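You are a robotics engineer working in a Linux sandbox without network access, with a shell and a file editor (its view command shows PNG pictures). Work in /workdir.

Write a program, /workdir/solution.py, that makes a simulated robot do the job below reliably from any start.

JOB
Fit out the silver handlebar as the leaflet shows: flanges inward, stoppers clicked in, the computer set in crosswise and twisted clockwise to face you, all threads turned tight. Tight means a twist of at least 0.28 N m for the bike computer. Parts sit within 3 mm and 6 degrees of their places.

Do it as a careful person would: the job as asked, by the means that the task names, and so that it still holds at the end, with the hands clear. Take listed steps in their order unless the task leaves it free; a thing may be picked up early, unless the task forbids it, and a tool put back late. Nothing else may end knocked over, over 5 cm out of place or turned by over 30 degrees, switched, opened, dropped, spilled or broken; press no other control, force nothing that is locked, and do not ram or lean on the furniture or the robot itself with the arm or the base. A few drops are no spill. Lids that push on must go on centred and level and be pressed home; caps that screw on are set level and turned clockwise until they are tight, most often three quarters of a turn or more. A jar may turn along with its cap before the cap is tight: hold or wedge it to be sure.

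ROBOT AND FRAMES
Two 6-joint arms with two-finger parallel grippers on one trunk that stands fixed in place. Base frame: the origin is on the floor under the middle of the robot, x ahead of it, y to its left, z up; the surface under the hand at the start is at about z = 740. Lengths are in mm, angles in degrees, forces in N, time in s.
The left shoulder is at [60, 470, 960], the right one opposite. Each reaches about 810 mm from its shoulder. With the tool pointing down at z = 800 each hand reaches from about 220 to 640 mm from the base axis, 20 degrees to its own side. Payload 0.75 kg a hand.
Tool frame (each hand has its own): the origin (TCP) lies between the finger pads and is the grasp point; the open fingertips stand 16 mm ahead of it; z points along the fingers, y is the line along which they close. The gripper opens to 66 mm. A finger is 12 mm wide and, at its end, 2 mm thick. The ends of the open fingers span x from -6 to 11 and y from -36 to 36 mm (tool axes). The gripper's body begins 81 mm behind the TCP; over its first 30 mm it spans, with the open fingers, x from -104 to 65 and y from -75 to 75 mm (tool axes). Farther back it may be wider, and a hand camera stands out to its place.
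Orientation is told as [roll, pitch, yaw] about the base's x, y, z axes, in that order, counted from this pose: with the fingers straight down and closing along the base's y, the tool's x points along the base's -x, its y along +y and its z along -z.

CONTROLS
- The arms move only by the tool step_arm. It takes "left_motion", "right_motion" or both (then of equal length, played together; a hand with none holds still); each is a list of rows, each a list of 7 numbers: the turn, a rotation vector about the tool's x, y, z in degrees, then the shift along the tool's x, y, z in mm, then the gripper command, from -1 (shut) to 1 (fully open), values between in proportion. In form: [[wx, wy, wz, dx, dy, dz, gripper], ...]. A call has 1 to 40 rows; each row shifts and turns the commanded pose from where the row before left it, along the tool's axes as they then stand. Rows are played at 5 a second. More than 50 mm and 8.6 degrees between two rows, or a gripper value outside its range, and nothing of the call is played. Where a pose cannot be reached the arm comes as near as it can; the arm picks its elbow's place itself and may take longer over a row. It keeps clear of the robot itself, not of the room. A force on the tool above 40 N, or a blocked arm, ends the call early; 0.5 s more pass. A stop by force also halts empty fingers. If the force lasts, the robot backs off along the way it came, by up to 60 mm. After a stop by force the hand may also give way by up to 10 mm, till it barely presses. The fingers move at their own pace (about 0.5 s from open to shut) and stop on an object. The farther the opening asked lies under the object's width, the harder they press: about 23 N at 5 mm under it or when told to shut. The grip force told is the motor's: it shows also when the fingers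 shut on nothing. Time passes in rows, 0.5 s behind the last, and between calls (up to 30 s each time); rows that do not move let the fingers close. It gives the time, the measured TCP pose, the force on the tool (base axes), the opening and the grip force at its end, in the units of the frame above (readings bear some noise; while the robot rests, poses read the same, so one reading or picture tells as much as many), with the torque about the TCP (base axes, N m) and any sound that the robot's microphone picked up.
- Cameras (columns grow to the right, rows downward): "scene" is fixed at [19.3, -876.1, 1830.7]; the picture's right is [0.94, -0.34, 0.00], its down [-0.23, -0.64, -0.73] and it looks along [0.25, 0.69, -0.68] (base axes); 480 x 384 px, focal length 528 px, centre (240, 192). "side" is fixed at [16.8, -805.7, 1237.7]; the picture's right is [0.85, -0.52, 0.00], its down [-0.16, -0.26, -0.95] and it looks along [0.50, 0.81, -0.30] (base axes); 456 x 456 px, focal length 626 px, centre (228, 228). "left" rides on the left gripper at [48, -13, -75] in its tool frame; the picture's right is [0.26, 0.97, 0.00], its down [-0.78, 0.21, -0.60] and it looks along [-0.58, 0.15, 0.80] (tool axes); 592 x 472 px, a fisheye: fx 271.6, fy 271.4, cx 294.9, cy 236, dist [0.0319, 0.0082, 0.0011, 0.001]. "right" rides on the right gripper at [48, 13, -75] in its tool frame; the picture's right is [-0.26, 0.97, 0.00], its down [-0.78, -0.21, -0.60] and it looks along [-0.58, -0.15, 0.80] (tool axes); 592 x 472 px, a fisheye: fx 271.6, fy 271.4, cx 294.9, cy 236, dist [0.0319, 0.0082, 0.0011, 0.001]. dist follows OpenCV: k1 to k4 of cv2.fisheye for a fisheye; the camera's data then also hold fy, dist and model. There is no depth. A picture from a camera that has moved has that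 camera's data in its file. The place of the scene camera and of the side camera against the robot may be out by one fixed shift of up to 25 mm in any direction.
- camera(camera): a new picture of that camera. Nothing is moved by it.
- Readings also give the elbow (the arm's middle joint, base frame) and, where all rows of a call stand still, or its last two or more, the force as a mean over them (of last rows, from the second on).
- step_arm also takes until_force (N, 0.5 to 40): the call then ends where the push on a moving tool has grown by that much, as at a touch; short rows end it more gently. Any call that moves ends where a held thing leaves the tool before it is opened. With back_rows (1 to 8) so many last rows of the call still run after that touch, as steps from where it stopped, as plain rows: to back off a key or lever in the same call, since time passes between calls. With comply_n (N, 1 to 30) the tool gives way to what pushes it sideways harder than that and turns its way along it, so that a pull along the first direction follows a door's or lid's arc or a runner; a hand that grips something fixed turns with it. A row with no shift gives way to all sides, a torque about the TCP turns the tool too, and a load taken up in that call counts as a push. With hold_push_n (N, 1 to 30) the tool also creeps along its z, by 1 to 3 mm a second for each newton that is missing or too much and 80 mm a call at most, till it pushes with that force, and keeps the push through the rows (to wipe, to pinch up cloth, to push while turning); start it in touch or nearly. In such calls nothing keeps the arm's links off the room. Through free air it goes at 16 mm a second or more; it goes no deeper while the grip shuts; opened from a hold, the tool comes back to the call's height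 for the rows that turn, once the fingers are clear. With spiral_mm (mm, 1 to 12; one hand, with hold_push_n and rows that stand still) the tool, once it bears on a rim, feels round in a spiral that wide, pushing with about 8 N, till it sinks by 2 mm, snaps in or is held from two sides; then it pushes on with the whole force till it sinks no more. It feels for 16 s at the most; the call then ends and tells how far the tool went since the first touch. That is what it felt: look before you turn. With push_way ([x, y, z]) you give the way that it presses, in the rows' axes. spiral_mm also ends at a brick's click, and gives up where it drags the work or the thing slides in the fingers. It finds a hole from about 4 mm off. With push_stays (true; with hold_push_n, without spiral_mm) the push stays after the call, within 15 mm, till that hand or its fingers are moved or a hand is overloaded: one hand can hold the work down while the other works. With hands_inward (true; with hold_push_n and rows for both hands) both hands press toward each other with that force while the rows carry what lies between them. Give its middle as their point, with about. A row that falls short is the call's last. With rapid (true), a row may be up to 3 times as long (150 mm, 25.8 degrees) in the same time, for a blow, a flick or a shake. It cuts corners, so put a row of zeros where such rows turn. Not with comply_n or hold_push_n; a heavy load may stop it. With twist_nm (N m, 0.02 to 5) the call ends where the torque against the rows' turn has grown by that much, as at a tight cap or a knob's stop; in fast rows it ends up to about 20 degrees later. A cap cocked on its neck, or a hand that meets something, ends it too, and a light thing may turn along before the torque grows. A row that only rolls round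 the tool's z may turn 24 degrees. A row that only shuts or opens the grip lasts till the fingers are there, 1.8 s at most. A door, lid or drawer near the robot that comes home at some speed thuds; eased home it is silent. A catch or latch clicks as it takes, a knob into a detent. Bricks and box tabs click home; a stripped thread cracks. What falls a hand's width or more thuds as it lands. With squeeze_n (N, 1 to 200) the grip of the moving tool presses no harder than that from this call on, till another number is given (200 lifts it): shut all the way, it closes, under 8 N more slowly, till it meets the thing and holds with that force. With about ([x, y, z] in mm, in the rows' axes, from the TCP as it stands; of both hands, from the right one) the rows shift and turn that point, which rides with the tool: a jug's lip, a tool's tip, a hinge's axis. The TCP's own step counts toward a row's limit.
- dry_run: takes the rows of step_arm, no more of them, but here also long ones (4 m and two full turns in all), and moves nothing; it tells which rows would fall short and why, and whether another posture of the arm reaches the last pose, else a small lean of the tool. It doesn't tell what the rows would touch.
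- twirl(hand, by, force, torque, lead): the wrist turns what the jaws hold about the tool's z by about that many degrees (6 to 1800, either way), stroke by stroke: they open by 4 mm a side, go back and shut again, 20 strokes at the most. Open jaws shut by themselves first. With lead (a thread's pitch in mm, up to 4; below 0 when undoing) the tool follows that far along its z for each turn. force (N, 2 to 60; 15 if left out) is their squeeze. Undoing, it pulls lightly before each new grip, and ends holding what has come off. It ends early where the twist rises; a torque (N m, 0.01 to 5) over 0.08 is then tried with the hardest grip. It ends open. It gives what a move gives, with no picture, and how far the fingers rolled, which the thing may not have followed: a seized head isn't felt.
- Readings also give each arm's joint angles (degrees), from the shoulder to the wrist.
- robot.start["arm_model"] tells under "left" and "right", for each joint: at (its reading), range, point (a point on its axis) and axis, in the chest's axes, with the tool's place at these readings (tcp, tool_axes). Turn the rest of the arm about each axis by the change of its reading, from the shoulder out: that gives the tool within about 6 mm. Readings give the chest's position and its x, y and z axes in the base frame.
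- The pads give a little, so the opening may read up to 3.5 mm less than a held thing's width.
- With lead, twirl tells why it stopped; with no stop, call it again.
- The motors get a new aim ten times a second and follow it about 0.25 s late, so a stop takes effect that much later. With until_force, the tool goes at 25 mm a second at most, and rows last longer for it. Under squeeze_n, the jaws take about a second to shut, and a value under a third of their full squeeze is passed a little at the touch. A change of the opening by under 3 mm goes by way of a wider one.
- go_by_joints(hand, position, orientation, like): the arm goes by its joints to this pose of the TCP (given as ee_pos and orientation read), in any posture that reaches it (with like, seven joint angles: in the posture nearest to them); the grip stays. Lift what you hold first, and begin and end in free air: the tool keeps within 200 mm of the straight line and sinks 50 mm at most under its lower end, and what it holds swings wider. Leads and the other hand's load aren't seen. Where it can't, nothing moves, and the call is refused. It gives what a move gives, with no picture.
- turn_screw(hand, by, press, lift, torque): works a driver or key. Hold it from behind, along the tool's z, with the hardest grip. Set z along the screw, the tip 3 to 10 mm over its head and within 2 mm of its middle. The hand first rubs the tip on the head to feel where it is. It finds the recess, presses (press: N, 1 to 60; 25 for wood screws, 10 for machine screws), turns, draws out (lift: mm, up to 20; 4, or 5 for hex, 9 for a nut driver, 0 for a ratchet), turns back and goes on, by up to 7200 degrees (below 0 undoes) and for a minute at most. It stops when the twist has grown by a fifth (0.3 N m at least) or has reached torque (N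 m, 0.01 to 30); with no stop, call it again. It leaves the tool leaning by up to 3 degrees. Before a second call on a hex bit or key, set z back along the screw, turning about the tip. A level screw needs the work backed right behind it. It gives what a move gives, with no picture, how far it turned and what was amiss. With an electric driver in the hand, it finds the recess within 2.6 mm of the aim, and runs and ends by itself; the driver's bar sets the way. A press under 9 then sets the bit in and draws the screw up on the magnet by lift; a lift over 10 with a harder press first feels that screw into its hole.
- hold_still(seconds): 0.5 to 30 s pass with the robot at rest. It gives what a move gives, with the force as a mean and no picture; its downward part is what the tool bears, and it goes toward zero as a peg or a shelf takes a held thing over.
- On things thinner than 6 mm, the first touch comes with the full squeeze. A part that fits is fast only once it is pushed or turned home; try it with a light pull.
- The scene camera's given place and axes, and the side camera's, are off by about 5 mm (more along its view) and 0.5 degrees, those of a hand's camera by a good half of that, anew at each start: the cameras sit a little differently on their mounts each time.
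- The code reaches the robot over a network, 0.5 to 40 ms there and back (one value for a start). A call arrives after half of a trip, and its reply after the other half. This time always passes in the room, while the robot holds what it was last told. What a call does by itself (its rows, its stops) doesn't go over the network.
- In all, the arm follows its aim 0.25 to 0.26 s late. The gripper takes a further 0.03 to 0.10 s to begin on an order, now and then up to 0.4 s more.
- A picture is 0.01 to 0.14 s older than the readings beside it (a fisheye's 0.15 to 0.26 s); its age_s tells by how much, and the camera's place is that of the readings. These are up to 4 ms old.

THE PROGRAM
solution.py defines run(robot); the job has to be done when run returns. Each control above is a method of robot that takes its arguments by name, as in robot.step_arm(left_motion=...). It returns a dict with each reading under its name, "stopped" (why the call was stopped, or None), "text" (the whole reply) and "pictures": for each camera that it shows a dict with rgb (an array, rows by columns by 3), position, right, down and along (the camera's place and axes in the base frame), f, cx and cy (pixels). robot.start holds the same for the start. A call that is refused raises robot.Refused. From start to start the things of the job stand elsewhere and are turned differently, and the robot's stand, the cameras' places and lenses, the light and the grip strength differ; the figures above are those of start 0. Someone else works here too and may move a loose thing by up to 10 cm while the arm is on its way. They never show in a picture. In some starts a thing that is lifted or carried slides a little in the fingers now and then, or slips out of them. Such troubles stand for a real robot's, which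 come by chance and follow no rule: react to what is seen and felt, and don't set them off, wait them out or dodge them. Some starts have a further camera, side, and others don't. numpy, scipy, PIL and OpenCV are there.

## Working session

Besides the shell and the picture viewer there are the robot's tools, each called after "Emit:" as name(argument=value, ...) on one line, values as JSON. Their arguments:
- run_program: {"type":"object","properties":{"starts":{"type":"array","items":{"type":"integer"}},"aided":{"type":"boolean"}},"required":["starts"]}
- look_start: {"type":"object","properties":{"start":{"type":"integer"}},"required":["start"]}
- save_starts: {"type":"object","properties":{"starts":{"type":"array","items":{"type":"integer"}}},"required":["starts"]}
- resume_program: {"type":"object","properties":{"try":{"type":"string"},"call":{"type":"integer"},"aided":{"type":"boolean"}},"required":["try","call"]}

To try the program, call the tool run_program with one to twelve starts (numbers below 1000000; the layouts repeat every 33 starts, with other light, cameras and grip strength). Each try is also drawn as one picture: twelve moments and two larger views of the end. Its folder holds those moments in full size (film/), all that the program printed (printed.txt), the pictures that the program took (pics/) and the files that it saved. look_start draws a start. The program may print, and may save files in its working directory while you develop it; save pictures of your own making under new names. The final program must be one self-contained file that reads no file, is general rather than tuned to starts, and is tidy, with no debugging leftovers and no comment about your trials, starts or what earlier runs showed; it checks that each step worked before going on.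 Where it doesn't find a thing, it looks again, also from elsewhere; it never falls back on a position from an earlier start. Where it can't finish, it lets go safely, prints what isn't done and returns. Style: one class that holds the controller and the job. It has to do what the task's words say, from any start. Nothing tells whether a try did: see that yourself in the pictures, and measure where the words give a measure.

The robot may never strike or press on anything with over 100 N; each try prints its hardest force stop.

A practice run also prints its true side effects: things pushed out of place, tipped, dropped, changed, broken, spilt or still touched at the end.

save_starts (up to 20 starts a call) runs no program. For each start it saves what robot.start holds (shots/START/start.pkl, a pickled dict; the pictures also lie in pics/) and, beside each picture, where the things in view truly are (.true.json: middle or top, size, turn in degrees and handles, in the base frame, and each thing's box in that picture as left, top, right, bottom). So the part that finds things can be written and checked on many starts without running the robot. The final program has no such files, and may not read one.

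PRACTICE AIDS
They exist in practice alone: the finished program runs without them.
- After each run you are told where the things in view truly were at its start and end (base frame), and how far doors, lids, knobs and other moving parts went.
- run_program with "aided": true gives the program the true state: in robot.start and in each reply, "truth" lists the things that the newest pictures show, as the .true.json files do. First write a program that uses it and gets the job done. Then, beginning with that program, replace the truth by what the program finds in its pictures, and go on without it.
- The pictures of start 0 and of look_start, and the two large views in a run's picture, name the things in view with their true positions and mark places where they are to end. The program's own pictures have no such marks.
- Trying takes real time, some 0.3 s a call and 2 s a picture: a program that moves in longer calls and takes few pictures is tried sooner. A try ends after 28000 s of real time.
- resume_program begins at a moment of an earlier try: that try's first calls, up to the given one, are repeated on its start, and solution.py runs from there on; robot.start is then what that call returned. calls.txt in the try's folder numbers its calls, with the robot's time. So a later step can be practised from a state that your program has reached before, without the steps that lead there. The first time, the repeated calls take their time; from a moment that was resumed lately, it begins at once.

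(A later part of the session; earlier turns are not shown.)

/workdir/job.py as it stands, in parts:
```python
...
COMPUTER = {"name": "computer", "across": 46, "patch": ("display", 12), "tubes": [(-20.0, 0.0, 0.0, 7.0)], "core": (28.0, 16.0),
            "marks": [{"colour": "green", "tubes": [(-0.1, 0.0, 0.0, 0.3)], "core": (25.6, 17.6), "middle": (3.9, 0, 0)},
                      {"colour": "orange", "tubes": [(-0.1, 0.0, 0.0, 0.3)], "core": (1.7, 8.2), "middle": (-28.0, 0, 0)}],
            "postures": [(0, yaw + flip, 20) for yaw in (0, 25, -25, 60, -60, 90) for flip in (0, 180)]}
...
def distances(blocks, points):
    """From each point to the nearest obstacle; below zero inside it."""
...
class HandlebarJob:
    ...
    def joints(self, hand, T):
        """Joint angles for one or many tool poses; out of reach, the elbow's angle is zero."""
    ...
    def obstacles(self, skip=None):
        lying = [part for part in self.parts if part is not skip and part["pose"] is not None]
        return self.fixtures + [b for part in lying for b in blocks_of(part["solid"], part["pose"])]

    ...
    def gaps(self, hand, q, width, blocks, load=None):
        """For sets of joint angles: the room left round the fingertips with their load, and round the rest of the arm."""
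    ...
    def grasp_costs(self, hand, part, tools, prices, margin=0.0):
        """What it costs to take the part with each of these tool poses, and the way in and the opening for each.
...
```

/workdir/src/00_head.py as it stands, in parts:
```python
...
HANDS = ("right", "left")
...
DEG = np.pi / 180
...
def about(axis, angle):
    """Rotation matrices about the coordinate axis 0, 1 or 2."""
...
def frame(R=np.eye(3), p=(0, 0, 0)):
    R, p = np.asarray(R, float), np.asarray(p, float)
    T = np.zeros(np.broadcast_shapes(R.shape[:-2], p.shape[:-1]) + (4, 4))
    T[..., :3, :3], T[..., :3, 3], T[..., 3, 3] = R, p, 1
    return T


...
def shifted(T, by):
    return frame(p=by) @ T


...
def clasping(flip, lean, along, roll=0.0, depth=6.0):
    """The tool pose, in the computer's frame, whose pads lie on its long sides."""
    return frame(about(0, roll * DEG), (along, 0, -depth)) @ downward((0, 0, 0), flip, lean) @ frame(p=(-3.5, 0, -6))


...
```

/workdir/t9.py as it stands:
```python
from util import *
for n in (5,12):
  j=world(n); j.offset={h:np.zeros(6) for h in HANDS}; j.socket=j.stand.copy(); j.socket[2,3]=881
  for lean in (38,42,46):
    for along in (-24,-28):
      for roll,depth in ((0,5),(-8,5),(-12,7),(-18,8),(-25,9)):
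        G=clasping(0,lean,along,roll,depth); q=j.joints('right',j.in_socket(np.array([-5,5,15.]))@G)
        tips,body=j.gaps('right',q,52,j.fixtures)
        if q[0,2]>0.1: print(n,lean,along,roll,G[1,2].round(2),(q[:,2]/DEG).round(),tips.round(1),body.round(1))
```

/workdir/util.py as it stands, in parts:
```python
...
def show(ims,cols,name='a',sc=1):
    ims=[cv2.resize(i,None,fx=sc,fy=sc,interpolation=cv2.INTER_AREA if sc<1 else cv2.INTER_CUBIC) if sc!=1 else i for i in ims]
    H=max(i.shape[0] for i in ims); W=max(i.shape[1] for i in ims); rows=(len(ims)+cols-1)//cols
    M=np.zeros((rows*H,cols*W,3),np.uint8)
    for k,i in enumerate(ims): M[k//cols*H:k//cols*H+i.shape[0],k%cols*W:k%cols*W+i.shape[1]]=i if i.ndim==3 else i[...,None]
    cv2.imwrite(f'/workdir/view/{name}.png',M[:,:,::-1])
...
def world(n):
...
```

```bash
cd /workdir && sed -i 's/((0,5),(-8,5),(-12,7),(-18,8),(-25,9))/((0,5),(8,5),(12,7),(18,8),(25,9))/' t9.py && python3 t9.py
```

```text
5 38 -24 12 0.16 [10. 27. 33.] [-2.5  0.1  4.8] [14.8 20.  24.2]
5 38 -24 18 0.24 [26. 35. 38.] [-5.9 -3.   2.2] [10.3 15.8 20.7]
5 38 -24 25 0.33 [37. 42. 43.] [-6.  -6.1 -0.3] [ 4.1 11.  16.5]
5 38 -28 12 0.16 [14. 29. 36.] [-2.  -1.5  3.1] [12.6 17.6 23.3]
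5 38 -28 18 0.24 [28. 37. 40.] [-4.  -5.1  0.4] [ 8.1 14.2 20. ]
5 38 -28 25 0.33 [38. 43. 45.] [-4.8 -7.2 -2.2] [ 3.2  9.5 14.3]
5 42 -24 12 0.15 [20. 33. 40.] [-2.4  0.4  5.1] [10.5 14.6 17.8]
5 42 -24 18 0.23 [31. 39. 44.] [-6.  -2.6  2.6] [ 6.8 13.1 18.1]
5 42 -24 25 0.31 [40. 46. 48.] [-6.4 -6.  -0.2] [ 0.6  7.5 12.7]
5 42 -28 8 0.1 [10. 30. 38.] [1.5 2.4 6.3] [13.8 15.9 18.2]
5 42 -28 12 0.15 [22. 35. 41.] [-2.  -1.2  3.4] [10.3 13.7 17.4]
5 42 -28 18 0.23 [33. 41. 45.] [-4.3 -4.7  0.7] [ 5.8 11.8 16.2]
5 42 -28 25 0.31 [41. 47. 49.] [-4.2 -7.6 -2.1] [ 0.   6.1 10.5]
5 46 -24 8 0.1 [16. 33. 42.] [1.6 4.1 8.1] [ 7.3 10.1 12. ]
5 46 -24 12 0.14 [25. 38. 45.] [-2.2  0.8  5.4] [ 4.1  8.  11.2]
5 46 -24 18 0.21 [34. 43. 48.] [-5.8 -2.4  2.7] [ 1.1  6.8 11.9]
5 46 -24 25 0.29 [42. 49. 52.] [-6.8 -5.9 -0.2] [-3.   3.9  9. ]
5 46 -28 8 0.1 [19. 35. 44.] [1.5 2.7 6.6] [ 7.3  9.3 11.6]
5 46 -28 12 0.14 [27. 40. 46.] [-2.1 -0.9  3.8] [ 4.1  7.1 10.7]
5 46 -28 18 0.21 [36. 45. 50.] [-4.6 -4.3  0.9] [ 1.1  5.8 11.3]
5 46 -28 25 0.29 [44. 50. 53.] [-4.1 -7.9 -2.1] [-3.3  2.6  6.8]
12 38 -24 18 0.24 [23. 30. 32.] [-5.9 -3.   2.2] [10.3 15.8 20.7]
12 38 -24 25 0.33 [34. 37. 37.] [-6.  -6.1 -0.3] [ 4.1 11.  16.5]
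12 38 -28 12 0.16 [11. 25. 30.] [-2.  -1.5  3.1] [12.6 17.6 23.3]
12 38 -28 18 0.24 [26. 33. 35.] [-4.  -5.1  0.4] [ 8.1 14.2 20. ]
12 38 -28 25 0.33 [36. 39. 39.] [-4.8 -7.2 -2.2] [ 3.2  9.5 14.3]
12 42 -24 12 0.15 [18. 30. 35.] [-2.4  0.4  5.1] [10.5 14.6 17.8]
12 42 -24 18 0.23 [29. 36. 39.] [-6.  -2.6  2.6] [ 6.8 13.1 18.1]
12 42 -24 25 0.31 [38. 42. 42.] [-6.4 -6.  -0.2] [ 0.6  7.5 12.7]
12 42 -28 8 0.1 [10. 28. 35.] [1.5 2.4 6.3] [13.8 15.9 18.2]
12 42 -28 12 0.15 [21. 33. 38.] [-2.  -1.2  3.4] [10.3 13.7 17.4]
12 42 -28 18 0.23 [31. 38. 41.] [-4.3 -4.7  0.7] [ 5.8 11.8 16.2]
12 42 -28 25 0.31 [39. 44. 44.] [-4.2 -7.6 -2.1] [ 0.   6.1 10.5]
12 46 -24 8 0.1 [18. 32. 39.] [1.6 4.1 8.1] [ 7.3 10.1 12. ]
12 46 -24 12 0.14 [25. 36. 41.] [-2.2  0.8  5.4] [ 4.1  8.  11.2]
12 46 -24 18 0.21 [34. 41. 44.] [-5.8 -2.4  2.7] [ 1.1  6.8 11.9]
12 46 -24 25 0.29 [41. 46. 47.] [-6.8 -5.9 -0.2] [-3.   3.9  9. ]
12 46 -28 8 0.1 [21. 34. 41.] [1.5 2.7 6.6] [ 7.3  9.3 11.6]
12 46 -28 12 0.14 [28. 38. 43.] [-2.1 -0.9  3.8] [ 4.1  7.1 10.7]
12 46 -28 18 0.21 [35. 43. 46.] [-4.6 -4.3  0.9] [ 1.1  5.8 11.3]
12 46 -28 25 0.29 [43. 48. 49.] [-4.1 -7.9 -2.1] [-3.3  2.6  6.8]
```

```bash
cd /workdir && cat >> util.py <<'E'
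def topview(j,sc=.6,extra=()):
    xs,ys=np.arange(760,160,-2.),np.arange(560,-620,-2.)+j.stand[1,3]
    g=np.stack(np.meshgrid(xs,ys,indexing='ij'),-1); im=np.full(g.shape[:2]+(3,),255,np.uint8); B=np.array(j.obstacles()[1:])
    for z,c in ((746,(200,170,120)),(755,(230,120,40)),(772,(200,80,20)),(820,(120,120,255)),(845,(90,90,200)),(865,(60,60,60))):
        im[distances(B,np.concatenate([g,np.full(g.shape[:2]+(1,),z)],-1))<0]=c
    for T in [p['pose'] for p in j.parts]+list(extra):
        p=np.array([ys[0]-T[1,3],xs[0]-T[0,3]])/2; d=-T[1::-1,0]*25
        cv2.arrowedLine(im,tuple(p.astype(int).tolist()),tuple((p+d).astype(int).tolist()),(0,160,0),1)
    return im
E
cat > t9.py <<'E'
from util import *
ims=[]
for n in (4,13,14,15,29,18):
    j=world(n); j.offset={h:np.zeros(6) for h in HANDS}
    j.parts=[p for p in j.parts if p['solid'] is COMPUTER]; c=j.parts[0]; c['pose'][2,3]=760; ims.append(topview(j))
    out=[]
    for h in HANDS:
        opts=[(f,l,a,r) for f in (0,180) for l in range(-56,57,7) for a in (-26,-13,0,13,26) for r in (0,-12,12,-20,20)]
        G=np.array([clasping(f,l,a,r,5 if r else 6) for f,l,a,r in opts])
        costs,e=j.grasp_costs(h,c,c['pose']@G,np.array([abs(o[3])/4 for o in opts]),99)
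        out+=[(round(float(costs[k]),1),h[0],opts[k]) for k in np.argsort(costs)[:4] if costs[k]<np.inf]
    print(n,c['pose'][:2,3],np.arctan2(c['pose'][1,0],c['pose'][0,0])/DEG,sorted(out))
show(ims,2)
E
python3 t9.py
```

```text
4 [ 476. -179.] -82.00000000000001 [(35.1, 'r', (180, -28, -26, 12)), (35.8, 'r', (180, -35, -13, 12)), (38.5, 'r', (180, -42, 13, 12))]
13 [ 446. -284.] 112.0 [(36.8, 'r', (180, 49, 26, -12)), (38.0, 'r', (0, -42, 26, -12)), (38.6, 'r', (0, -28, 26, -12)), (39.0, 'r', (0, -35, 26, -12))]
14 [ 487. -149.] 109.0 [(29.5, 'r', (0, -42, 0, -12)), (30.6, 'r', (0, -28, 26, -12)), (30.8, 'r', (0, -35, 13, -12)), (33.0, 'r', (0, -35, 26, -12))]
15 [358.   0.] 94.0 [(15.8, 'r', (0, 0, 26, -12)), (16.0, 'l', (0, 0, 26, -12)), (16.5, 'l', (0, -7, 26, -12)), (17.5, 'l', (0, -14, 26, -12)), (17.6, 'l', (0, -14, 13, -12)), (18.4, 'r', (0, -7, 26, -12)), (19.5, 'r', (0, -7, 13, -12)), (22.7, 'r', (180, -28, -26, -12))]
29 [294.  88.] 91.0 [(0.0, 'l', (180, -21, 26, 0)), (0.0, 'l', (180, 0, 26, 0)), (0.0, 'l', (180, 7, -26, 0)), (0.0, 'l', (180, 7, -13, 0)), (0.2, 'r', (180, -28, 0, 0)), (0.2, 'r', (180, -21, -13, 0)), (0.4, 'r', (0, 28, 0, 0)), (0.4, 'r', (180, -28, 13, 0))]
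18 [ 370. -257.] -109.99999999999999 [(0.0, 'r', (180, -28, 13, 0)), (0.0, 'r', (180, -28, 26, 0)), (0.0, 'r', (180, -7, 13, 0)), (0.0, 'r', (180, 0, -13, 0))]
```

View /workdir/view/a.png

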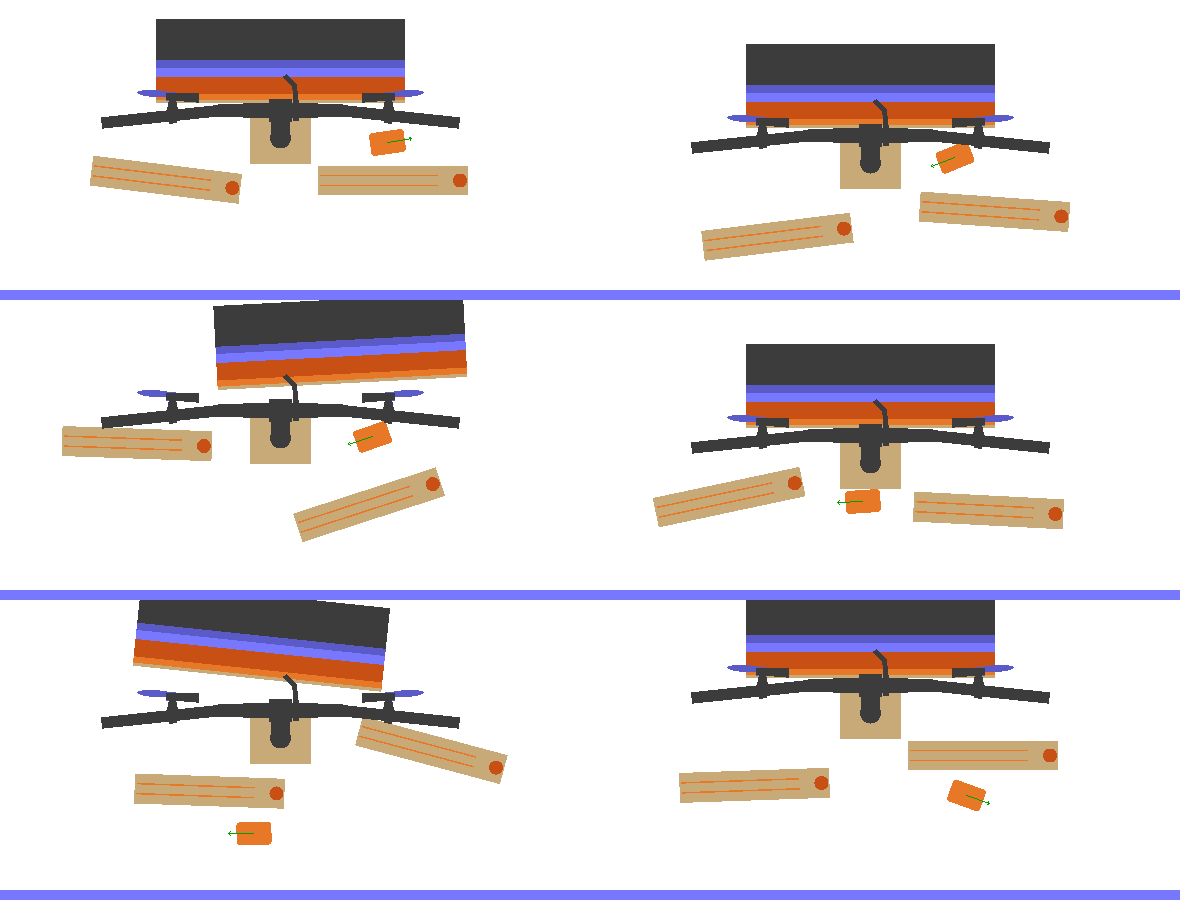

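```bash
cd /workdir && cat > t9.py <<'E'
from util import *
for n in (4,13,14,15,31):
    j=world(n); j.offset={h:np.zeros(6) for h in HANDS}
    j.parts=[p for p in j.parts if p['solid'] is COMPUTER]; c=j.parts[0]; c['pose'][2,3]=760
    opts=[(f,l,a,r) for f in (0,180) for l in (-40,-20,0,20,32,40,46,52) for a in (-24,-12,0,12,24) for r in (0,)]
    G=np.array([clasping(f,l,a,r,5 if r else 6) for f,l,a,r in opts])
    out=[]
    for d in range(-90,91,15):
        P=shifted(c['pose'],[6*abs(d)/60,0,0])@frame(about(2,d*DEG))
        out.append('%d:%.0f'%(d,min(j.grasp_costs(h,c,P@G,0)[0].min() for h in HANDS)))
    print(n,*out)
    opts=[(f,l,a,r,dp) for f in (0,180) for l in range(-56,57,4) for a in (-28,-14,0,14,28) for r,dp in ((0,3),(-13,3),(13,3),(16,3),(-16,3))]
    G=np.array([clasping(*o) for o in opts]); out=[]
    for h in HANDS:
        costs,e=j.grasp_costs(h,c,c['pose']@G,0,5)
        for k in np.argsort(costs)[:3]:
            if costs[k]<np.inf: out.append((round(float(costs[k]),1),h[0],opts[k],np.round(j.gaps(h,j.joints(h,c['pose']@G[k]),55,j.fixtures),1).tolist()))
    print('  ',sorted(out)[:3])
E
python3 t9.py
```

```text
4 -90:1 -75:2 -60:inf -45:18 -30:inf -15:inf 0:inf 15:12 30:3 45:1 60:0 75:0 90:1
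   [(22.2, 'r', (180, -28, -28, 13, 3), [0.8, 5.7]), (23.0, 'r', (180, -28, -28, 16, 3), [-0.6, 9.0]), (24.0, 'r', (180, -24, -28, 16, 3), [-0.6, 7.9])]
13 -90:inf -75:inf -60:15 -45:inf -30:inf -15:inf 0:inf 15:8 30:0 45:0 60:0 75:2 90:inf
   [(22.2, 'r', (0, -40, 28, -16, 3), [-0.4, 8.7]), (22.6, 'r', (0, -40, 28, -13, 3), [0.9, 7.0]), (22.9, 'r', (180, 52, 28, -13, 3), [1.1, 4.5])]
14 -90:3 -75:inf -60:14 -45:inf -30:inf -15:inf 0:inf 15:5 30:0 45:0 60:0 75:0 90:3
   [(18.3, 'r', (0, -28, 28, -13, 3), [0.8, 8.2]), (18.6, 'r', (0, -36, 14, -13, 3), [0.8, 8.5]), (19.8, 'r', (0, -36, 28, -13, 3), [0.8, 10.8])]
15 -90:0 -75:0 -60:0 -45:2 -30:7 -15:inf 0:inf 15:10 30:5 45:0 60:0 75:0 90:0
   [(6.2, 'r', (0, 0, 28, -13, 3), [1.7, 18.5]), (6.8, 'l', (0, 0, 28, -13, 3), [1.7, 18.5]), (7.1, 'l', (0, -4, 28, -13, 3), [1.5, 23.6])]
31 -90:inf -75:inf -60:inf -45:11 -30:1 -15:0 0:1 15:3 30:20 45:6 60:17 75:inf 90:inf
   [(0.4, 'r', (180, -16, -28, 0, 3), [7.2, 23.1]), (0.5, 'r', (180, -12, -28, 0, 3), [7.3, 17.3]), (0.8, 'r', (180, -40, -14, 0, 3), [7.2, 23.9])]
```

```bash
cd /workdir; ls; ls src; wc -l src/*.py; cat build.sh; cat src/00_head.py src/05_shapes.py
```

```text
__pycache__
build.sh
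cal_006_start0.pkl
cal_006_start13.pkl
cal_006_start24.pkl
cal_006_start3.pkl
cal_006_start41.pkl
cal_006_start55.pkl
fit0.py
fit_005_start1.pkl
fit_005_start7.pkl
geo0.py
job.py
kin0.py
lib0.py
mont.py
mounts.pkl
pics
pts_0.pkl
pts_13.pkl
pts_24.pkl
pts_3.pkl
pts_41.pkl
pts_55.pkl
runs
sfm.py
sfm_005_start1.pkl
sfm_005_start7.pkl
shots
solution.py
src
start0
survey.py
survey.txt
t1.py
t2.py
t3.py
t4.py
t5.py
t6.py
t7.py
t8.py
t9.py
util.py
view
00_head.py
05_shapes.py
06_room.py
10_arm.py
20_calib.py
30_vision.py
35_find.py
40_plan.py
45_survey.py
50_pick.py
55_bar.py
60_computer.py
dev_base.py
e1.py
e2.py
e3.py
e4.py
e5.py
e6.py
e7.py
e8.py
ex_lib.py
  126 src/00_head.py
   79 src/05_shapes.py
   76 src/06_room.py
  194 src/10_arm.py
   96 src/20_calib.py
  102 src/30_vision.py
   94 src/35_find.py
  214 src/40_plan.py
   58 src/45_survey.py
   82 src/50_pick.py
   71 src/55_bar.py
  170 src/60_computer.py
   49 src/dev_base.py
   29 src/e1.py
   24 src/e2.py
   37 src/e3.py
   11 src/e4.py
   35 src/e5.py
   20 src/e6.py
   32 src/e7.py
   19 src/e8.py
   35 src/ex_lib.py
 1653 total
#!/bin/bash
# build.sh [experiment]
cd /workdir/src
if [ -z "$1" ]; then cat [0-9]*.py > ../solution.py; else cat $(ls [0-8]*.py) dev_base.py $1 > ../solution.py; fi
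cat $(ls [0-8]*.py) dev_base.py > ../job.py
python3 -m py_compile ../solution.py
"""Fits out the handlebar: collar, grip, collar and stopper on each side, then the computer."""
import cv2
import numpy as np
from scipy.ndimage import gaussian_filter, gaussian_filter1d, label, maximum_filter, maximum_filter1d, minimum_filter1d
from scipy.sparse.csgraph import dijkstra
from scipy.spatial.transform import Rotation

HANDS = ("right", "left")
SIDE = {"right": -1.0, "left": 1.0}
EX, EY, EZ = np.eye(3)
DEG = np.pi / 180
TABLE = 740.0
OPEN = 66.0
RELEASE = 43.0

# Poses of the left hand, which the right one mirrors: position, yaw and lean.
SURVEY = [((330, 300, 1040), 0, 0), ((400, 170, 990), 0, -15), ((420, 200, 1000), 60, 0), ((430, 400, 950), 90, 0),
          ((430, 420, 930), 90, 30), ((330, 380, 900), 30, 10), ((330, 200, 940), 0, 25), ((320, 230, 930), -60, 0),
          ((380, 250, 980), -100, -15), ((280, 160, 960), 0, -10)]
PARKED = ((300, 490, 1040), 0, 0)


def unit(v):
    v = np.asarray(v, float)
    return v / (np.linalg.norm(v, axis=-1, keepdims=True) + 1e-12)


def turn(v):
    """Rotation matrices of rotation vectors."""
    return Rotation.from_rotvec(np.array(v, float)).as_matrix()


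def turn_of(R):
    return Rotation.from_matrix(np.array(R, float)).as_rotvec()


def about(axis, angle):
    """Rotation matrices about the coordinate axis 0, 1 or 2."""
    angle = np.asarray(angle, float)
    R = np.zeros(angle.shape + (3, 3))
    i, j = (axis + 1) % 3, (axis + 2) % 3
    R[..., axis, axis] = 1
    R[..., i, i] = R[..., j, j] = np.cos(angle)
    R[..., j, i] = np.sin(angle)
    R[..., i, j] = -np.sin(angle)
    return R


def frame(R=np.eye(3), p=(0, 0, 0)):
    R, p = np.asarray(R, float), np.asarray(p, float)
    T = np.zeros(np.broadcast_shapes(R.shape[:-2], p.shape[:-1]) + (4, 4))
    T[..., :3, :3], T[..., :3, 3], T[..., 3, 3] = R, p, 1
    return T


def axis_frame(p, z, y):
    """The frame at p with this z axis and its y axis as near as can be to y."""
    z = unit(z)
    x = unit(np.cross(y, z))
    return frame(np.stack([x, np.cross(z, x), z], -1), p)


def inverse(T):
    return np.linalg.inv(T)


def apply(T, points):
    return np.asarray(points, float) @ T[:3, :3].T + T[:3, 3]


def shifted(T, by):
    return frame(p=by) @ T


def nudged(T, x):
    """T shifted by x[:3] and turned about its own origin by x[3:], both in the outer axes."""
    return frame(turn(x[3:6]) @ T[:3, :3], T[:3, 3] + x[:3])


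def difference(A, B):
    """The nudge that takes B to A."""
    return np.r_[A[:3, 3] - B[:3, 3], turn_of(A[:3, :3] @ B[:3, :3].T)]


def wrap(angle):
    return (angle + np.pi) % (2 * np.pi) - np.pi


def downward(p, yaw=0.0, lean=0.0):
    """A tool pose: fingers down, leant away from the camera's side, then turned about the vertical."""
    return frame(about(2, yaw * DEG) @ about(1, np.pi - lean * DEG), p)


def holding(part, along=0.0, roll=0.0, pitch=0.0, depth=3.0):
    """The tool pose whose pads lie across the part's z axis, with the camera on the side that this axis points to."""
    across = np.array([[0, -1, 0], [0, 0, -1], [1, 0, 0]])
    return part @ frame(about(2, roll * DEG) @ across @ about(1, pitch * DEG), along * EZ) @ frame(p=(-3.5, 0, -depth))


def clasping(flip, lean, along, roll=0.0, depth=6.0):
    """The tool pose, in the computer's frame, whose pads lie on its long sides."""
    return frame(about(0, roll * DEG), (along, 0, -depth)) @ downward((0, 0, 0), flip, lean) @ frame(p=(-3.5, 0, -6))


def to_pixels(lens, points):
    """Pixels of points that are given in the frame of a fisheye camera."""
    r = np.hypot(points[..., 0], points[..., 1]) + 1e-9
    angle = np.arctan2(r, points[..., 2])
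    scale = angle * np.polyval(np.r_[lens["dist"][::-1], 1], angle ** 2) / r
    return np.stack([lens["cx"] + lens["f"] * scale * points[..., 0],
                     lens["cy"] + lens["fy"] * scale * points[..., 1]], -1)


def to_rays(lens, pixels):
    x, y = (pixels[..., 0] - lens["cx"]) / lens["f"], (pixels[..., 1] - lens["cy"]) / lens["fy"]
    r = angle = np.hypot(x, y) + 1e-9
    for _ in range(6):
        angle = r / np.polyval(np.r_[lens["dist"][::-1], 1], angle ** 2)
    return np.stack([np.sin(angle) * x / r, np.sin(angle) * y / r, np.cos(angle)], -1)


def sample(image, pixels):
    flat = pixels.reshape(-1, pixels.shape[-2], 2).astype(np.float32)
    values = cv2.remap(image, flat, None, cv2.INTER_LINEAR, borderMode=cv2.BORDER_REPLICATE)
    return values.reshape(pixels.shape[:-1] + image.shape[2:])

# A solid is a stack of tubes (from, to, inner radius, outer radius) along its own z; a core widens it to a rounded box.
# From afar it shows as a patch (colour, radius). Its postures are (tilt of z, turn from the patch's long axis, height).
COLLAR = {"name": "collar", "across": 30, "colour": "blue", "patch": ("blue", 5),
          "tubes": [(-4.35, 4.35, 11.8, 14.65), (-4.0, 4.0, 11.4, 14.95)],
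          "postures": [(90, 90, 32), (180, 0, 4.5), (180, 0, 18)]
          + [(90, yaw, height) for yaw in (90, 55, 125, 20, 160) for height in (30, 15)]}
GRIP = {"name": "grip", "across": 30, "colour": "orange", "patch": ("orange", 16),
        "tubes": [(-56.8, 53.6, 11.4, 15.0), (53.6, 56.8, 11.4, 18.7)],
        "postures": [(90, yaw, height) for height in (32, 17) for yaw in (0, 180)]}
STOPPER = {"name": "stopper", "across": 30, "colour": "dark", "patch": ("dark", 7),
           "tubes": [(-4.9, -3.0, 0.0, 13.2), (-3.0, 3.0, 0.0, 14.7), (3.0, 19.5, 0.0, 8.5), (19.5, 22.1, 0.0, 6.8)],
           "postures": [(180, 0, 22), (180, 0, 31), (0, 0, 5)] + [(112, yaw, 14) for yaw in range(0, 360, 45)]}
COMPUTER = {"name": "computer", "across": 46, "patch": ("display", 12), "tubes": [(-20.0, 0.0, 0.0, 7.0)], "core": (28.0, 16.0),
            "marks": [{"colour": "green", "tubes": [(-0.1, 0.0, 0.0, 0.3)], "core": (25.6, 17.6), "middle": (3.9, 0, 0)},
                      {"colour": "orange", "tubes": [(-0.1, 0.0, 0.0, 0.3)], "core": (1.7, 8.2), "middle": (-28.0, 0, 0)}],
            "postures": [(0, yaw + flip, 20) for yaw in (0, 25, -25, 60, -60, 90) for flip in (0, 180)]}
MOUNT = {"name": "mount", "colour": "blue", "patch": ("blue", 12),
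         "tubes": [(-3.6, -1.8, 12.6, 18.8), (-5.0, -0.4, 14.0, 17.35)], "postures": [(0, 0, 140)]}
BAR_END = {"name": "bar", "colour": "metal", "tubes": [(0.0, 125.0, 0.0, 11.1)], "open": 125.0}

# What goes on each end of the bar, in order, and how far in from the end it is seated.
SEATS = (("inner collar", COLLAR, 128.7), ("grip", GRIP, 67.5), ("outer collar", COLLAR, 6.2), ("stopper", STOPPER, -3.0))

# How high the computer's top stands over the mount's when it is set in.
SET_IN = 16.1

# The finger as convex pieces: x, distance outward from the pad, z.
FINGER = [[(x, y, 15) for x in (-2, 9.5) for y in (0, 2)] + [(x, y, z) for x, z in ((-17, -58), (24, -46)) for y in (2, 23)],
          [(x, y, z) for x, z in ((22, -45), (30, -50), (31, -58), (22, -70), (-11, -70), (-17, -58)) for y in (2.3, 24)]]


def pierces(solid, eye, points):
    """Whether the lines from the eye through these points meet the solid (all in the solid's frame)."""
    rays = points - eye
    along = np.where(np.abs(rays[:, 2]) < 1e-6, 1e-6, rays[:, 2])
    nearest = -(rays[:, :2] @ eye[:2]) / (rays[:, :2] ** 2).sum(1)
    met = np.zeros(len(rays), bool)
    for start, end, inner, outer in solid["tubes"]:
        t = np.sort([(start - eye[2]) / along, (end - eye[2]) / along], axis=0)
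        t = np.vstack([t, np.clip(nearest, t[0], t[1])])
        off = np.abs(eye[:2] + t[..., None] * rays[:, :2]) - solid.get("core", 0)
        radius = np.linalg.norm(np.maximum(off, 0), axis=-1)
        met |= (radius.min(0) < outer) & (radius.max(0) >= inner)
    return met


def outline(solid, eye):
    """Points on the solid's silhouette as seen from the eye, and the outward direction at each."""
    core, middle = np.r_[solid.get("core", (0, 0)), 0], solid.get("middle", 0)
    eye = eye - middle
    angle = (np.arange(48) + 0.5) * np.pi / 24
    radial = np.c_[np.cos(angle), np.sin(angle), np.zeros(48)]
    points, tangents = [], []
    for start, end, inner, outer in solid["tubes"]:
        for z in {start, end} - {solid.get("open")}:
            for radius in (radius for radius in (inner, outer) if radius > 1):
                points.append(radius * radial + z * EZ)
                tangents.append(np.cross(EZ, radial))
            for k in (0, 1) if core.any() else ():
                for side in (-1, 1):
                    run = np.arange(1.2 - core[k], core[k] - 1, 1.5)[:, None] * np.eye(3)[k]
                    points.append(run + side * (core[1 - k] + outer) * np.eye(3)[1 - k] + z * EZ)
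                    tangents.append(np.tile(np.eye(3)[k], (len(run), 1)))
        if not core.any() and np.hypot(*eye[:2]) > outer:
            z = np.arange(start + 1, end - 0.5, 2.0)[:, None] * EZ
            for side in (-1, 1):
                limb = np.arctan2(eye[1], eye[0]) + side * np.arccos(outer / np.hypot(*eye[:2]))
                points.append(z + outer * np.array([np.cos(limb), np.sin(limb), 0]))
                tangents.append(np.tile(EZ, (len(z), 1)))
    points = np.vstack(points)
    normals = unit(np.cross(points - eye, np.vstack(tangents)))
    side = pierces(solid, eye, points - 0.25 * normals) * 1 - pierces(solid, eye, points + 0.25 * normals)
    if "shaft" in solid:
        rays = (points - eye)[:, :2]
        nearest = -(rays @ eye[:2]) / (rays ** 2).sum(1)
        side *= (nearest > 1) | (np.linalg.norm(eye[:2] + nearest[:, None] * rays, axis=1) > solid["shaft"])
    return points[side != 0] + middle, (normals * side[:, None])[side != 0]
```

```bash
cd /workdir; cat src/06_room.py src/10_arm.py
```

```text
def block(T, half, radius=0.0):
    """An obstacle: a box around T whose outline in T's x and y is widened by the radius."""
    return np.r_[inverse(T)[:3].ravel(), half, radius]


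def rod(a, b, radius):
    a, b = np.asarray(a, float), np.asarray(b, float)
    return block(axis_frame((a + b) / 2, b - a, (0.3, 0.5, 0.8)), (0, 0, np.linalg.norm(b - a) / 2), radius)


def blocks_of(solid, T):
    return [block(T @ frame(p=(start + end) / 2 * EZ), (*solid.get("core", (0, 0)), (end - start) / 2), outer)
            for start, end, _, outer in solid["tubes"]]


def distances(blocks, points):
    """From each point to the nearest obstacle; below zero inside it."""
    blocks = np.asarray(blocks, np.float32)
    flat = points.reshape(-1, 3).astype(np.float32)
    gaps = []
    for some in np.array_split(flat, len(flat) // 400 + 1):
        x, y, z = (np.abs(blocks[:, 4 * k:4 * k + 3] @ some.T + blocks[:, 4 * k + 3, None]) - blocks[:, 12 + k, None] for k in range(3))
        side = np.sqrt(np.maximum(x, 0) ** 2 + np.maximum(y, 0) ** 2) + np.minimum(np.maximum(x, y), 0) - blocks[:, 15, None]
        gaps.append((np.sqrt(np.maximum(side, 0) ** 2 + np.maximum(z, 0) ** 2) + np.minimum(np.maximum(side, z), 0)).min(0))
    return np.concatenate(gaps).reshape(points.shape[:-1])


def balls_of(solid, T):
    """Balls (x, y, z, radius) that stand in for a carried solid."""
    x, y = solid.get("core", (0, 0))
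    ring = np.unique([(i * x, j * y) for i in (-1, 0, 1) for j in (-1, 1)], axis=0)
    balls = []
    for start, end, _, outer in solid["tubes"]:
        radius = min(outer, max((end - start) / 2, 4))
        spokes = about(2, np.arange(8) * np.pi / 4)[:, :2, 0] * (outer - radius) if outer > radius + 1 else np.zeros((1, 2))
        for z in np.linspace(min(start + radius, (start + end) / 2), max(end - radius, (start + end) / 2), int((end - start) / 14) + 1):
            balls += [(*(apply(T, (*(c + s), z))), radius) for c in ring for s in spokes]
    return np.array(balls)


# The table, and the robot's own platform.
ROOM = [block(frame(p=(500, 0, TABLE - 100)), (1000, 2000, 100)), block(frame(p=(-300, 0, TABLE)), (482, 2000, 103))]

# The hand as balls (x, y, z, radius) in the tool frame; a finger's y counts outward from its pad.
FINGER_BALLS = np.array([(x, y, z, r) for xs, y, z, r in (
    ((-0.5, 8), 1.2, 13.5, 1.5), ((-1, 8.5), 2.3, 8.5, 2.5), ((-1.5, 9), 3.3, 3, 3.4), ((-2, 10), 5, -4, 4.6),
    ((-2, 11), 7.5, -13, 6.5), ((-2, 12), 11, -27, 9), ((-5, 18), 13, -47, 12), ((-3, 14), 15, -64, 13)) for x in xs])
HAND_BALLS = np.array([(x, y, -86, 12) for x in (-26, 10) for y in (-44, -22, 0, 22, 44)]
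                      + [(x, y, z, 7) for x in (-31, -8, 15) for y in (-69, -58, 58, 69) for z in (-82, -90)]
                      + [(50, y, -80, 16) for y in (-13, 13)] + [(40, 0, -105, 24), (0, 0, -115, 33), (0, 0, -148, 34), (0, 0, -195, 40)]
                      + [(x, y, -115, 21) for x in (-92, -65, -38) for y in (-15, 15)])


def bar_end(side):
    """An end of the bar in the stand's frame: z points inward along it, y up."""
    return axis_frame((-104, side * 358, -16.3), (np.sin(6 * DEG), -side * np.cos(6 * DEG), 0), EZ)


def stand_blocks(S):
    """The stand with the bar and its levers; S lies in the middle of the computer mount's top."""
    rods = [((-135, 0, -140), (-135, 0, 12), 21), ((-135, 0, -15), (-58, 0, -15), 19), ((-80, -23, -15), (-80, 23, -15), 23),
            ((-80, -38, -15), (-80, -24, -15), 21), ((-62, -31, -11), (-28, -28, -11), 7), ((-32, -29, -11), (-10, -8, -11), 7),
            ((0, 0, -14), (0, 0, 0), 18), ((-80, -75, -15), (-80, 75, -15), 16)]
    for side in (-1, 1):
        rods += [(np.multiply(a, (1, side, 1)), np.multiply(b, (1, side, 1)), radius) for a, b, radius in (
            ((-80, 70, -15), (-80, 125, -15), 14), ((-80, 120, -15), (-105, 358, -15), 11.5), ((-89, 208, -15), (-91, 225, -15), 16),
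            ((-88, 216, -17), (-50, 216, -27), 11), ((-55, 163, -25), (-52, 228, -27), 13), ((-48, 220, -30), (-43, 306, -47), 7))]
    return [rod(apply(S, a), apply(S, b), radius) for a, b, radius in rods] + [block(S @ frame(p=(-135, 0, -140)), (52, 62, 8))]


def rest_blocks(G):
    """The rest that bears a grip at G (z toward the flange, y up): board, two rails and a cup."""
    return [block(G @ frame(p=(0, -26, -37)), (30, 6, 150)), rod(apply(G, (0, -20, -171)), apply(G, (0, 1, -171)), 14),
            *(block(G @ frame(p=(x, -16, -9)), (1.5, 4.5, 118)) for x in (-10, 10))]



class HandlebarJob:
    SEAT_SPREAD = np.r_[4, 4, 5, np.full(3, 0.3 * DEG)]
    FRICTION = np.array([0.2, 0.55, 0.37, 0.09, 0.07, 0.25]) * DEG
    WEIGHT_GIVE = np.array([[0, 1.6, 0, 0, 0, 0], [0, 0.55, 2.0, 0, 0, 0], [0, 1.4, 0, 9.0, 4.7, 60]]) * DEG / 1000
    VIEW_SPREAD = np.r_[np.full(3, 0.4), np.full(3, 0.06 * DEG)]

    def __init__(self, robot):
        self.robot = robot
        self.reply, self.heard = robot.start, ""
        self.shoulder, self.limits, self.q, self.aim, self.anchored = {}, {}, {}, {}, {}
        self.offset, self.mount, self.lens = {}, {}, {}
        self.opening = dict.fromkeys(HANDS, OPEN)
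        self.stand, self.ends, self.stand_blocks = None, {}, ROOM
        self.fixed, self.fixtures, self.rests = ROOM, ROOM, []
        self.parts, self.held = [], dict.fromkeys(HANDS)
        for hand in HANDS:
            self.learn_arm(hand)

    # ------------------------------------------------------------------ kinematics

    def learn_arm(self, hand):
        start = self.robot.start
        model = start["arm_model"][hand]
        point = np.array(model["point"])
        self.shoulder[hand] = point[1] + start["chest position"]
        self.links = np.linalg.norm([point[3] - point[1], point[5] - point[3], model["tcp"] - point[5]], axis=1)
        self.offset[hand] = np.zeros(6)
        self.q[hand] = self.joints(hand, self.reading(hand))
        self.anchor(hand)
        used = [0, 1, 3, 4, 5, 6]
        zero = (self.q[hand] - np.array(model["at"])[used] * DEG) * [0, 1, 1, 0, 0, 0]
        self.limits[hand] = (np.array(model["range"])[used] * DEG).T + zero
        picture = start["pictures"][hand]
        self.lens[hand] = {k: np.array(picture[k], float) for k in ("f", "fy", "cx", "cy", "dist")}
        self.mount[hand] = inverse(self.reading(hand)) @ axis_frame(picture["position"], picture["along"], picture["down"])

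    def reading(self, hand):
        R = Rotation.from_euler("xyz", self.reply[hand + "_orientation"], degrees=True).as_matrix()
        return frame(R @ about(1, np.pi), self.reply[hand + "_ee_pos"])

    def chain(self, hand, q):
        """Elbow, wrist, tool pose and joint axes for one or many sets of joint angles."""
        q = np.asarray(q, float)
        waist = about(2, q[..., 0])
        upper = waist @ about(1, q[..., 1])
        fore = upper @ about(1, q[..., 2])
        rolled = fore @ about(2, q[..., 3])
        R = rolled @ about(1, q[..., 4]) @ about(2, q[..., 5])
        elbow = self.shoulder[hand] + self.links[0] * upper[..., 2]
        wrist = elbow + self.links[1] * fore[..., 2]
        axes = np.stack([waist[..., 2], waist[..., 1], waist[..., 1], fore[..., 2], rolled[..., 1], R[..., 2]], -2)
        return elbow, wrist, frame(R, wrist + self.links[2] * R[..., 2]), axes

    def pose(self, hand, q):
        return self.chain(hand, q)[2]

    def jacobian(self, hand, q):
        elbow, wrist, T, axes = self.chain(hand, q)
        pivots = np.array([self.shoulder[hand]] * 2 + [elbow] + [wrist] * 3)
        return np.vstack([np.cross(axes, T[:3, 3] - pivots).T, axes.T])

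    def joints(self, hand, T):
        """Joint angles for one or many tool poses; out of reach, the elbow's angle is zero."""
        a, b, c = self.links
        w = T[..., :3, 3] - c * T[..., :3, 2] - self.shoulder[hand]
        reach = np.linalg.norm(w, axis=-1)
        waist = np.arctan2(w[..., 1], w[..., 0])
        bend = np.arccos(np.clip((reach ** 2 - a * a - b * b) / (2 * a * b), -1, 1))
        lift = np.arccos(w[..., 2] / reach) - np.arctan2(b * np.sin(bend), a + b * np.cos(bend))
        R = np.swapaxes(about(2, waist) @ about(1, lift + bend), -1, -2) @ T[..., :3, :3]
        return np.stack([waist, lift, bend, np.arctan2(R[..., 1, 2], R[..., 0, 2]),
                         np.arccos(np.clip(R[..., 2, 2], -1, 1)), np.arctan2(R[..., 2, 1], -R[..., 2, 0])], -1)

    def true_q(self, hand):
        return self.q[hand] + self.offset[hand]

    def tool(self, hand):
        """Where the tool truly is, by the calibrated model."""
        return self.pose(hand, self.true_q(hand))

    # ------------------------------------------------------------------ motion

    def take(self, reply):
        self.reply = reply
        for hand in HANDS:
            self.q[hand] = self.joints(hand, self.reading(hand))
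        self.heard += "".join(line for line in reply["text"].splitlines() if "heard" in line)

    def play(self, aims, **options):
        """Commands each hand through its list of motor angles, a row for each; tells why it stopped."""
        count = max(len(path) for path in aims.values())
        for first in range(0, count, 40):
            motion = {}
            for hand, path in aims.items():
                rows, before = [], self.pose(hand, self.aim[hand])
                for k in range(first, min(first + 40, count)):
                    self.aim[hand] = np.array(path[min(k, len(path) - 1)], float)
                    after = self.pose(hand, self.aim[hand])
                    step = inverse(before) @ after
                    row = np.r_[turn_of(step[:3, :3]) / DEG, step[:3, 3], 2 * self.opening[hand] / OPEN - 1]
                    rows.append([round(float(v), 5) for v in row])
                    before = after
                motion[hand + "_motion"] = rows
            self.take(self.robot.step_arm(**motion, **options))
            if self.reply["stopped"]:
                for hand in aims:
                    self.anchor(hand)
                return self.reply["stopped"]
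        return None

    def spaced(self, hand, waypoints, step=35.0, turn_step=8.0):
        """A path through waypoints in joint space, in rows of at most these mm and degrees."""
        path = []
        for a, b in zip(waypoints[:-1], waypoints[1:]):
            T = self.pose(hand, np.linspace(a, b, 9))
            mm = np.linalg.norm(np.diff(T[:, :3, 3], axis=0), axis=1).max()
            angle = np.linalg.norm(turn_of(np.swapaxes(T[:-1, :3, :3], 1, 2) @ T[1:, :3, :3]), axis=1).max()
            count = int(np.ceil(8 * max(mm / step, max(angle, np.abs(b - a).max() / 8) / DEG / turn_step, 1e-6)))
            path += list(np.linspace(a, b, count + 1)[1:])
        return path

    def sag(self, hand, q):
        """By how much the motors' aim has to lie past q to bear the arm's weight."""
        elbow, wrist, T, axes = self.chain(hand, q)
        pivots = np.stack([0 * elbow + self.shoulder[hand]] * 2 + [elbow] + [wrist] * 3, -2)
        weights = (elbow, wrist, wrist + T[..., :3, :3] @ [-10, 0, 100])
        return sum(give * np.cross(axes, at[..., None, :] - pivots)[..., 2] for give, at in zip(self.WEIGHT_GIVE, weights))

    def anchor(self, hand):
        """After a call that has moved the motors' aim by itself, takes that aim to lie where the arm is."""
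        self.aim[hand] = self.q[hand] + self.sag(hand, self.q[hand])
        self.anchored[hand] = 0

    def follow(self, paths, free=True, **options):
        """Takes the hands along paths of true joint angles, aiming past each row by the joints' sag and friction."""
        aims, before = {}, {}
        for hand, path in paths.items():
            path = np.vstack([self.q[hand], np.array(path) - self.offset[hand]])
            way = np.tanh(np.diff(path, axis=0) / (0.06 * DEG))
            aims[hand] = self.spaced(hand, np.vstack([self.aim[hand], path[1:] + self.sag(hand, path[1:]) + self.FRICTION * way]), 48, 8.4)
            before[hand] = path[max(len(path) - 4, 0)]
        stopped = self.play(aims, **options)
        for hand in paths if free and not stopped else ():
            q = self.q[hand]
            lag, way = self.aim[hand] - q - self.sag(hand, q), q - before[hand]
            due = np.where(np.abs(way) > 0.2 * DEG, self.FRICTION * np.sign(way), np.clip(lag, -self.FRICTION, self.FRICTION))
            self.anchored[hand] = 1 if np.abs(due - lag).max() > 1.5 * DEG else self.anchored[hand] + 1
            self.aim[hand] = self.aim[hand] + (due - lag) / min(self.anchored[hand], 4)
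        return stopped

    def line(self, hand, T, step=10.0, turn_step=4.0):
        """The joint path of a straight move of the tool to T."""
        start = self.tool(hand)
        x = difference(T, start)
        count = int(np.ceil(max(np.linalg.norm(x[:3]) / step, np.linalg.norm(x[3:]) / DEG / turn_step, 1e-6)))
        poses = np.array([nudged(start, x * k / count) for k in range(1, count + 1)])
        return np.unwrap(np.vstack([self.true_q(hand), self.joints(hand, poses)]), axis=0)[1:]

    def slide(self, hand, T, step=10.0, **options):
        return self.follow({hand: self.line(hand, T, step)}, **options)

    def settle(self, hand, T, within=0.6, tries=6):
        """Corrects the pose in free air until the tool is at T."""
        for _ in range(tries):
            miss = difference(T, self.tool(hand))
            if np.linalg.norm(miss[:3]) < within and np.linalg.norm(miss[3:]) < within * DEG:
                return True
            self.slide(hand, T)
        return False

    def rest(self, hand, rows=2):
        self.play({hand: [self.aim[hand]] * rows})

    def fingers(self, hand, opening, **options):
        """Opens or shuts the fingers; gives the width they end at."""
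        self.opening[hand] = opening
        self.play({hand: [self.aim[hand]] * 3}, **options)
        return self.reply[hand + "_width"]

    # ------------------------------------------------------------------ pictures

    def look(self, hand, rested=False):
        """A picture of the hand's camera, taken at rest, with the state of the arm."""
        if not rested:
            self.rest(hand, 1)
        rgb = np.array(self.robot.camera(camera=hand)["pictures"][hand]["rgb"], np.uint8)
        return {"hand": hand, "rgb": rgb, "q": self.q[hand].copy(), "width": float(self.reply[hand + "_width"]),
                "lens": self.lens[hand], "fix": np.zeros(6)}

    def camera(self, view):
        hand = view["hand"]
        return nudged(self.pose(hand, view["q"] + self.offset[hand]) @ self.mount[hand], view["fix"])
```

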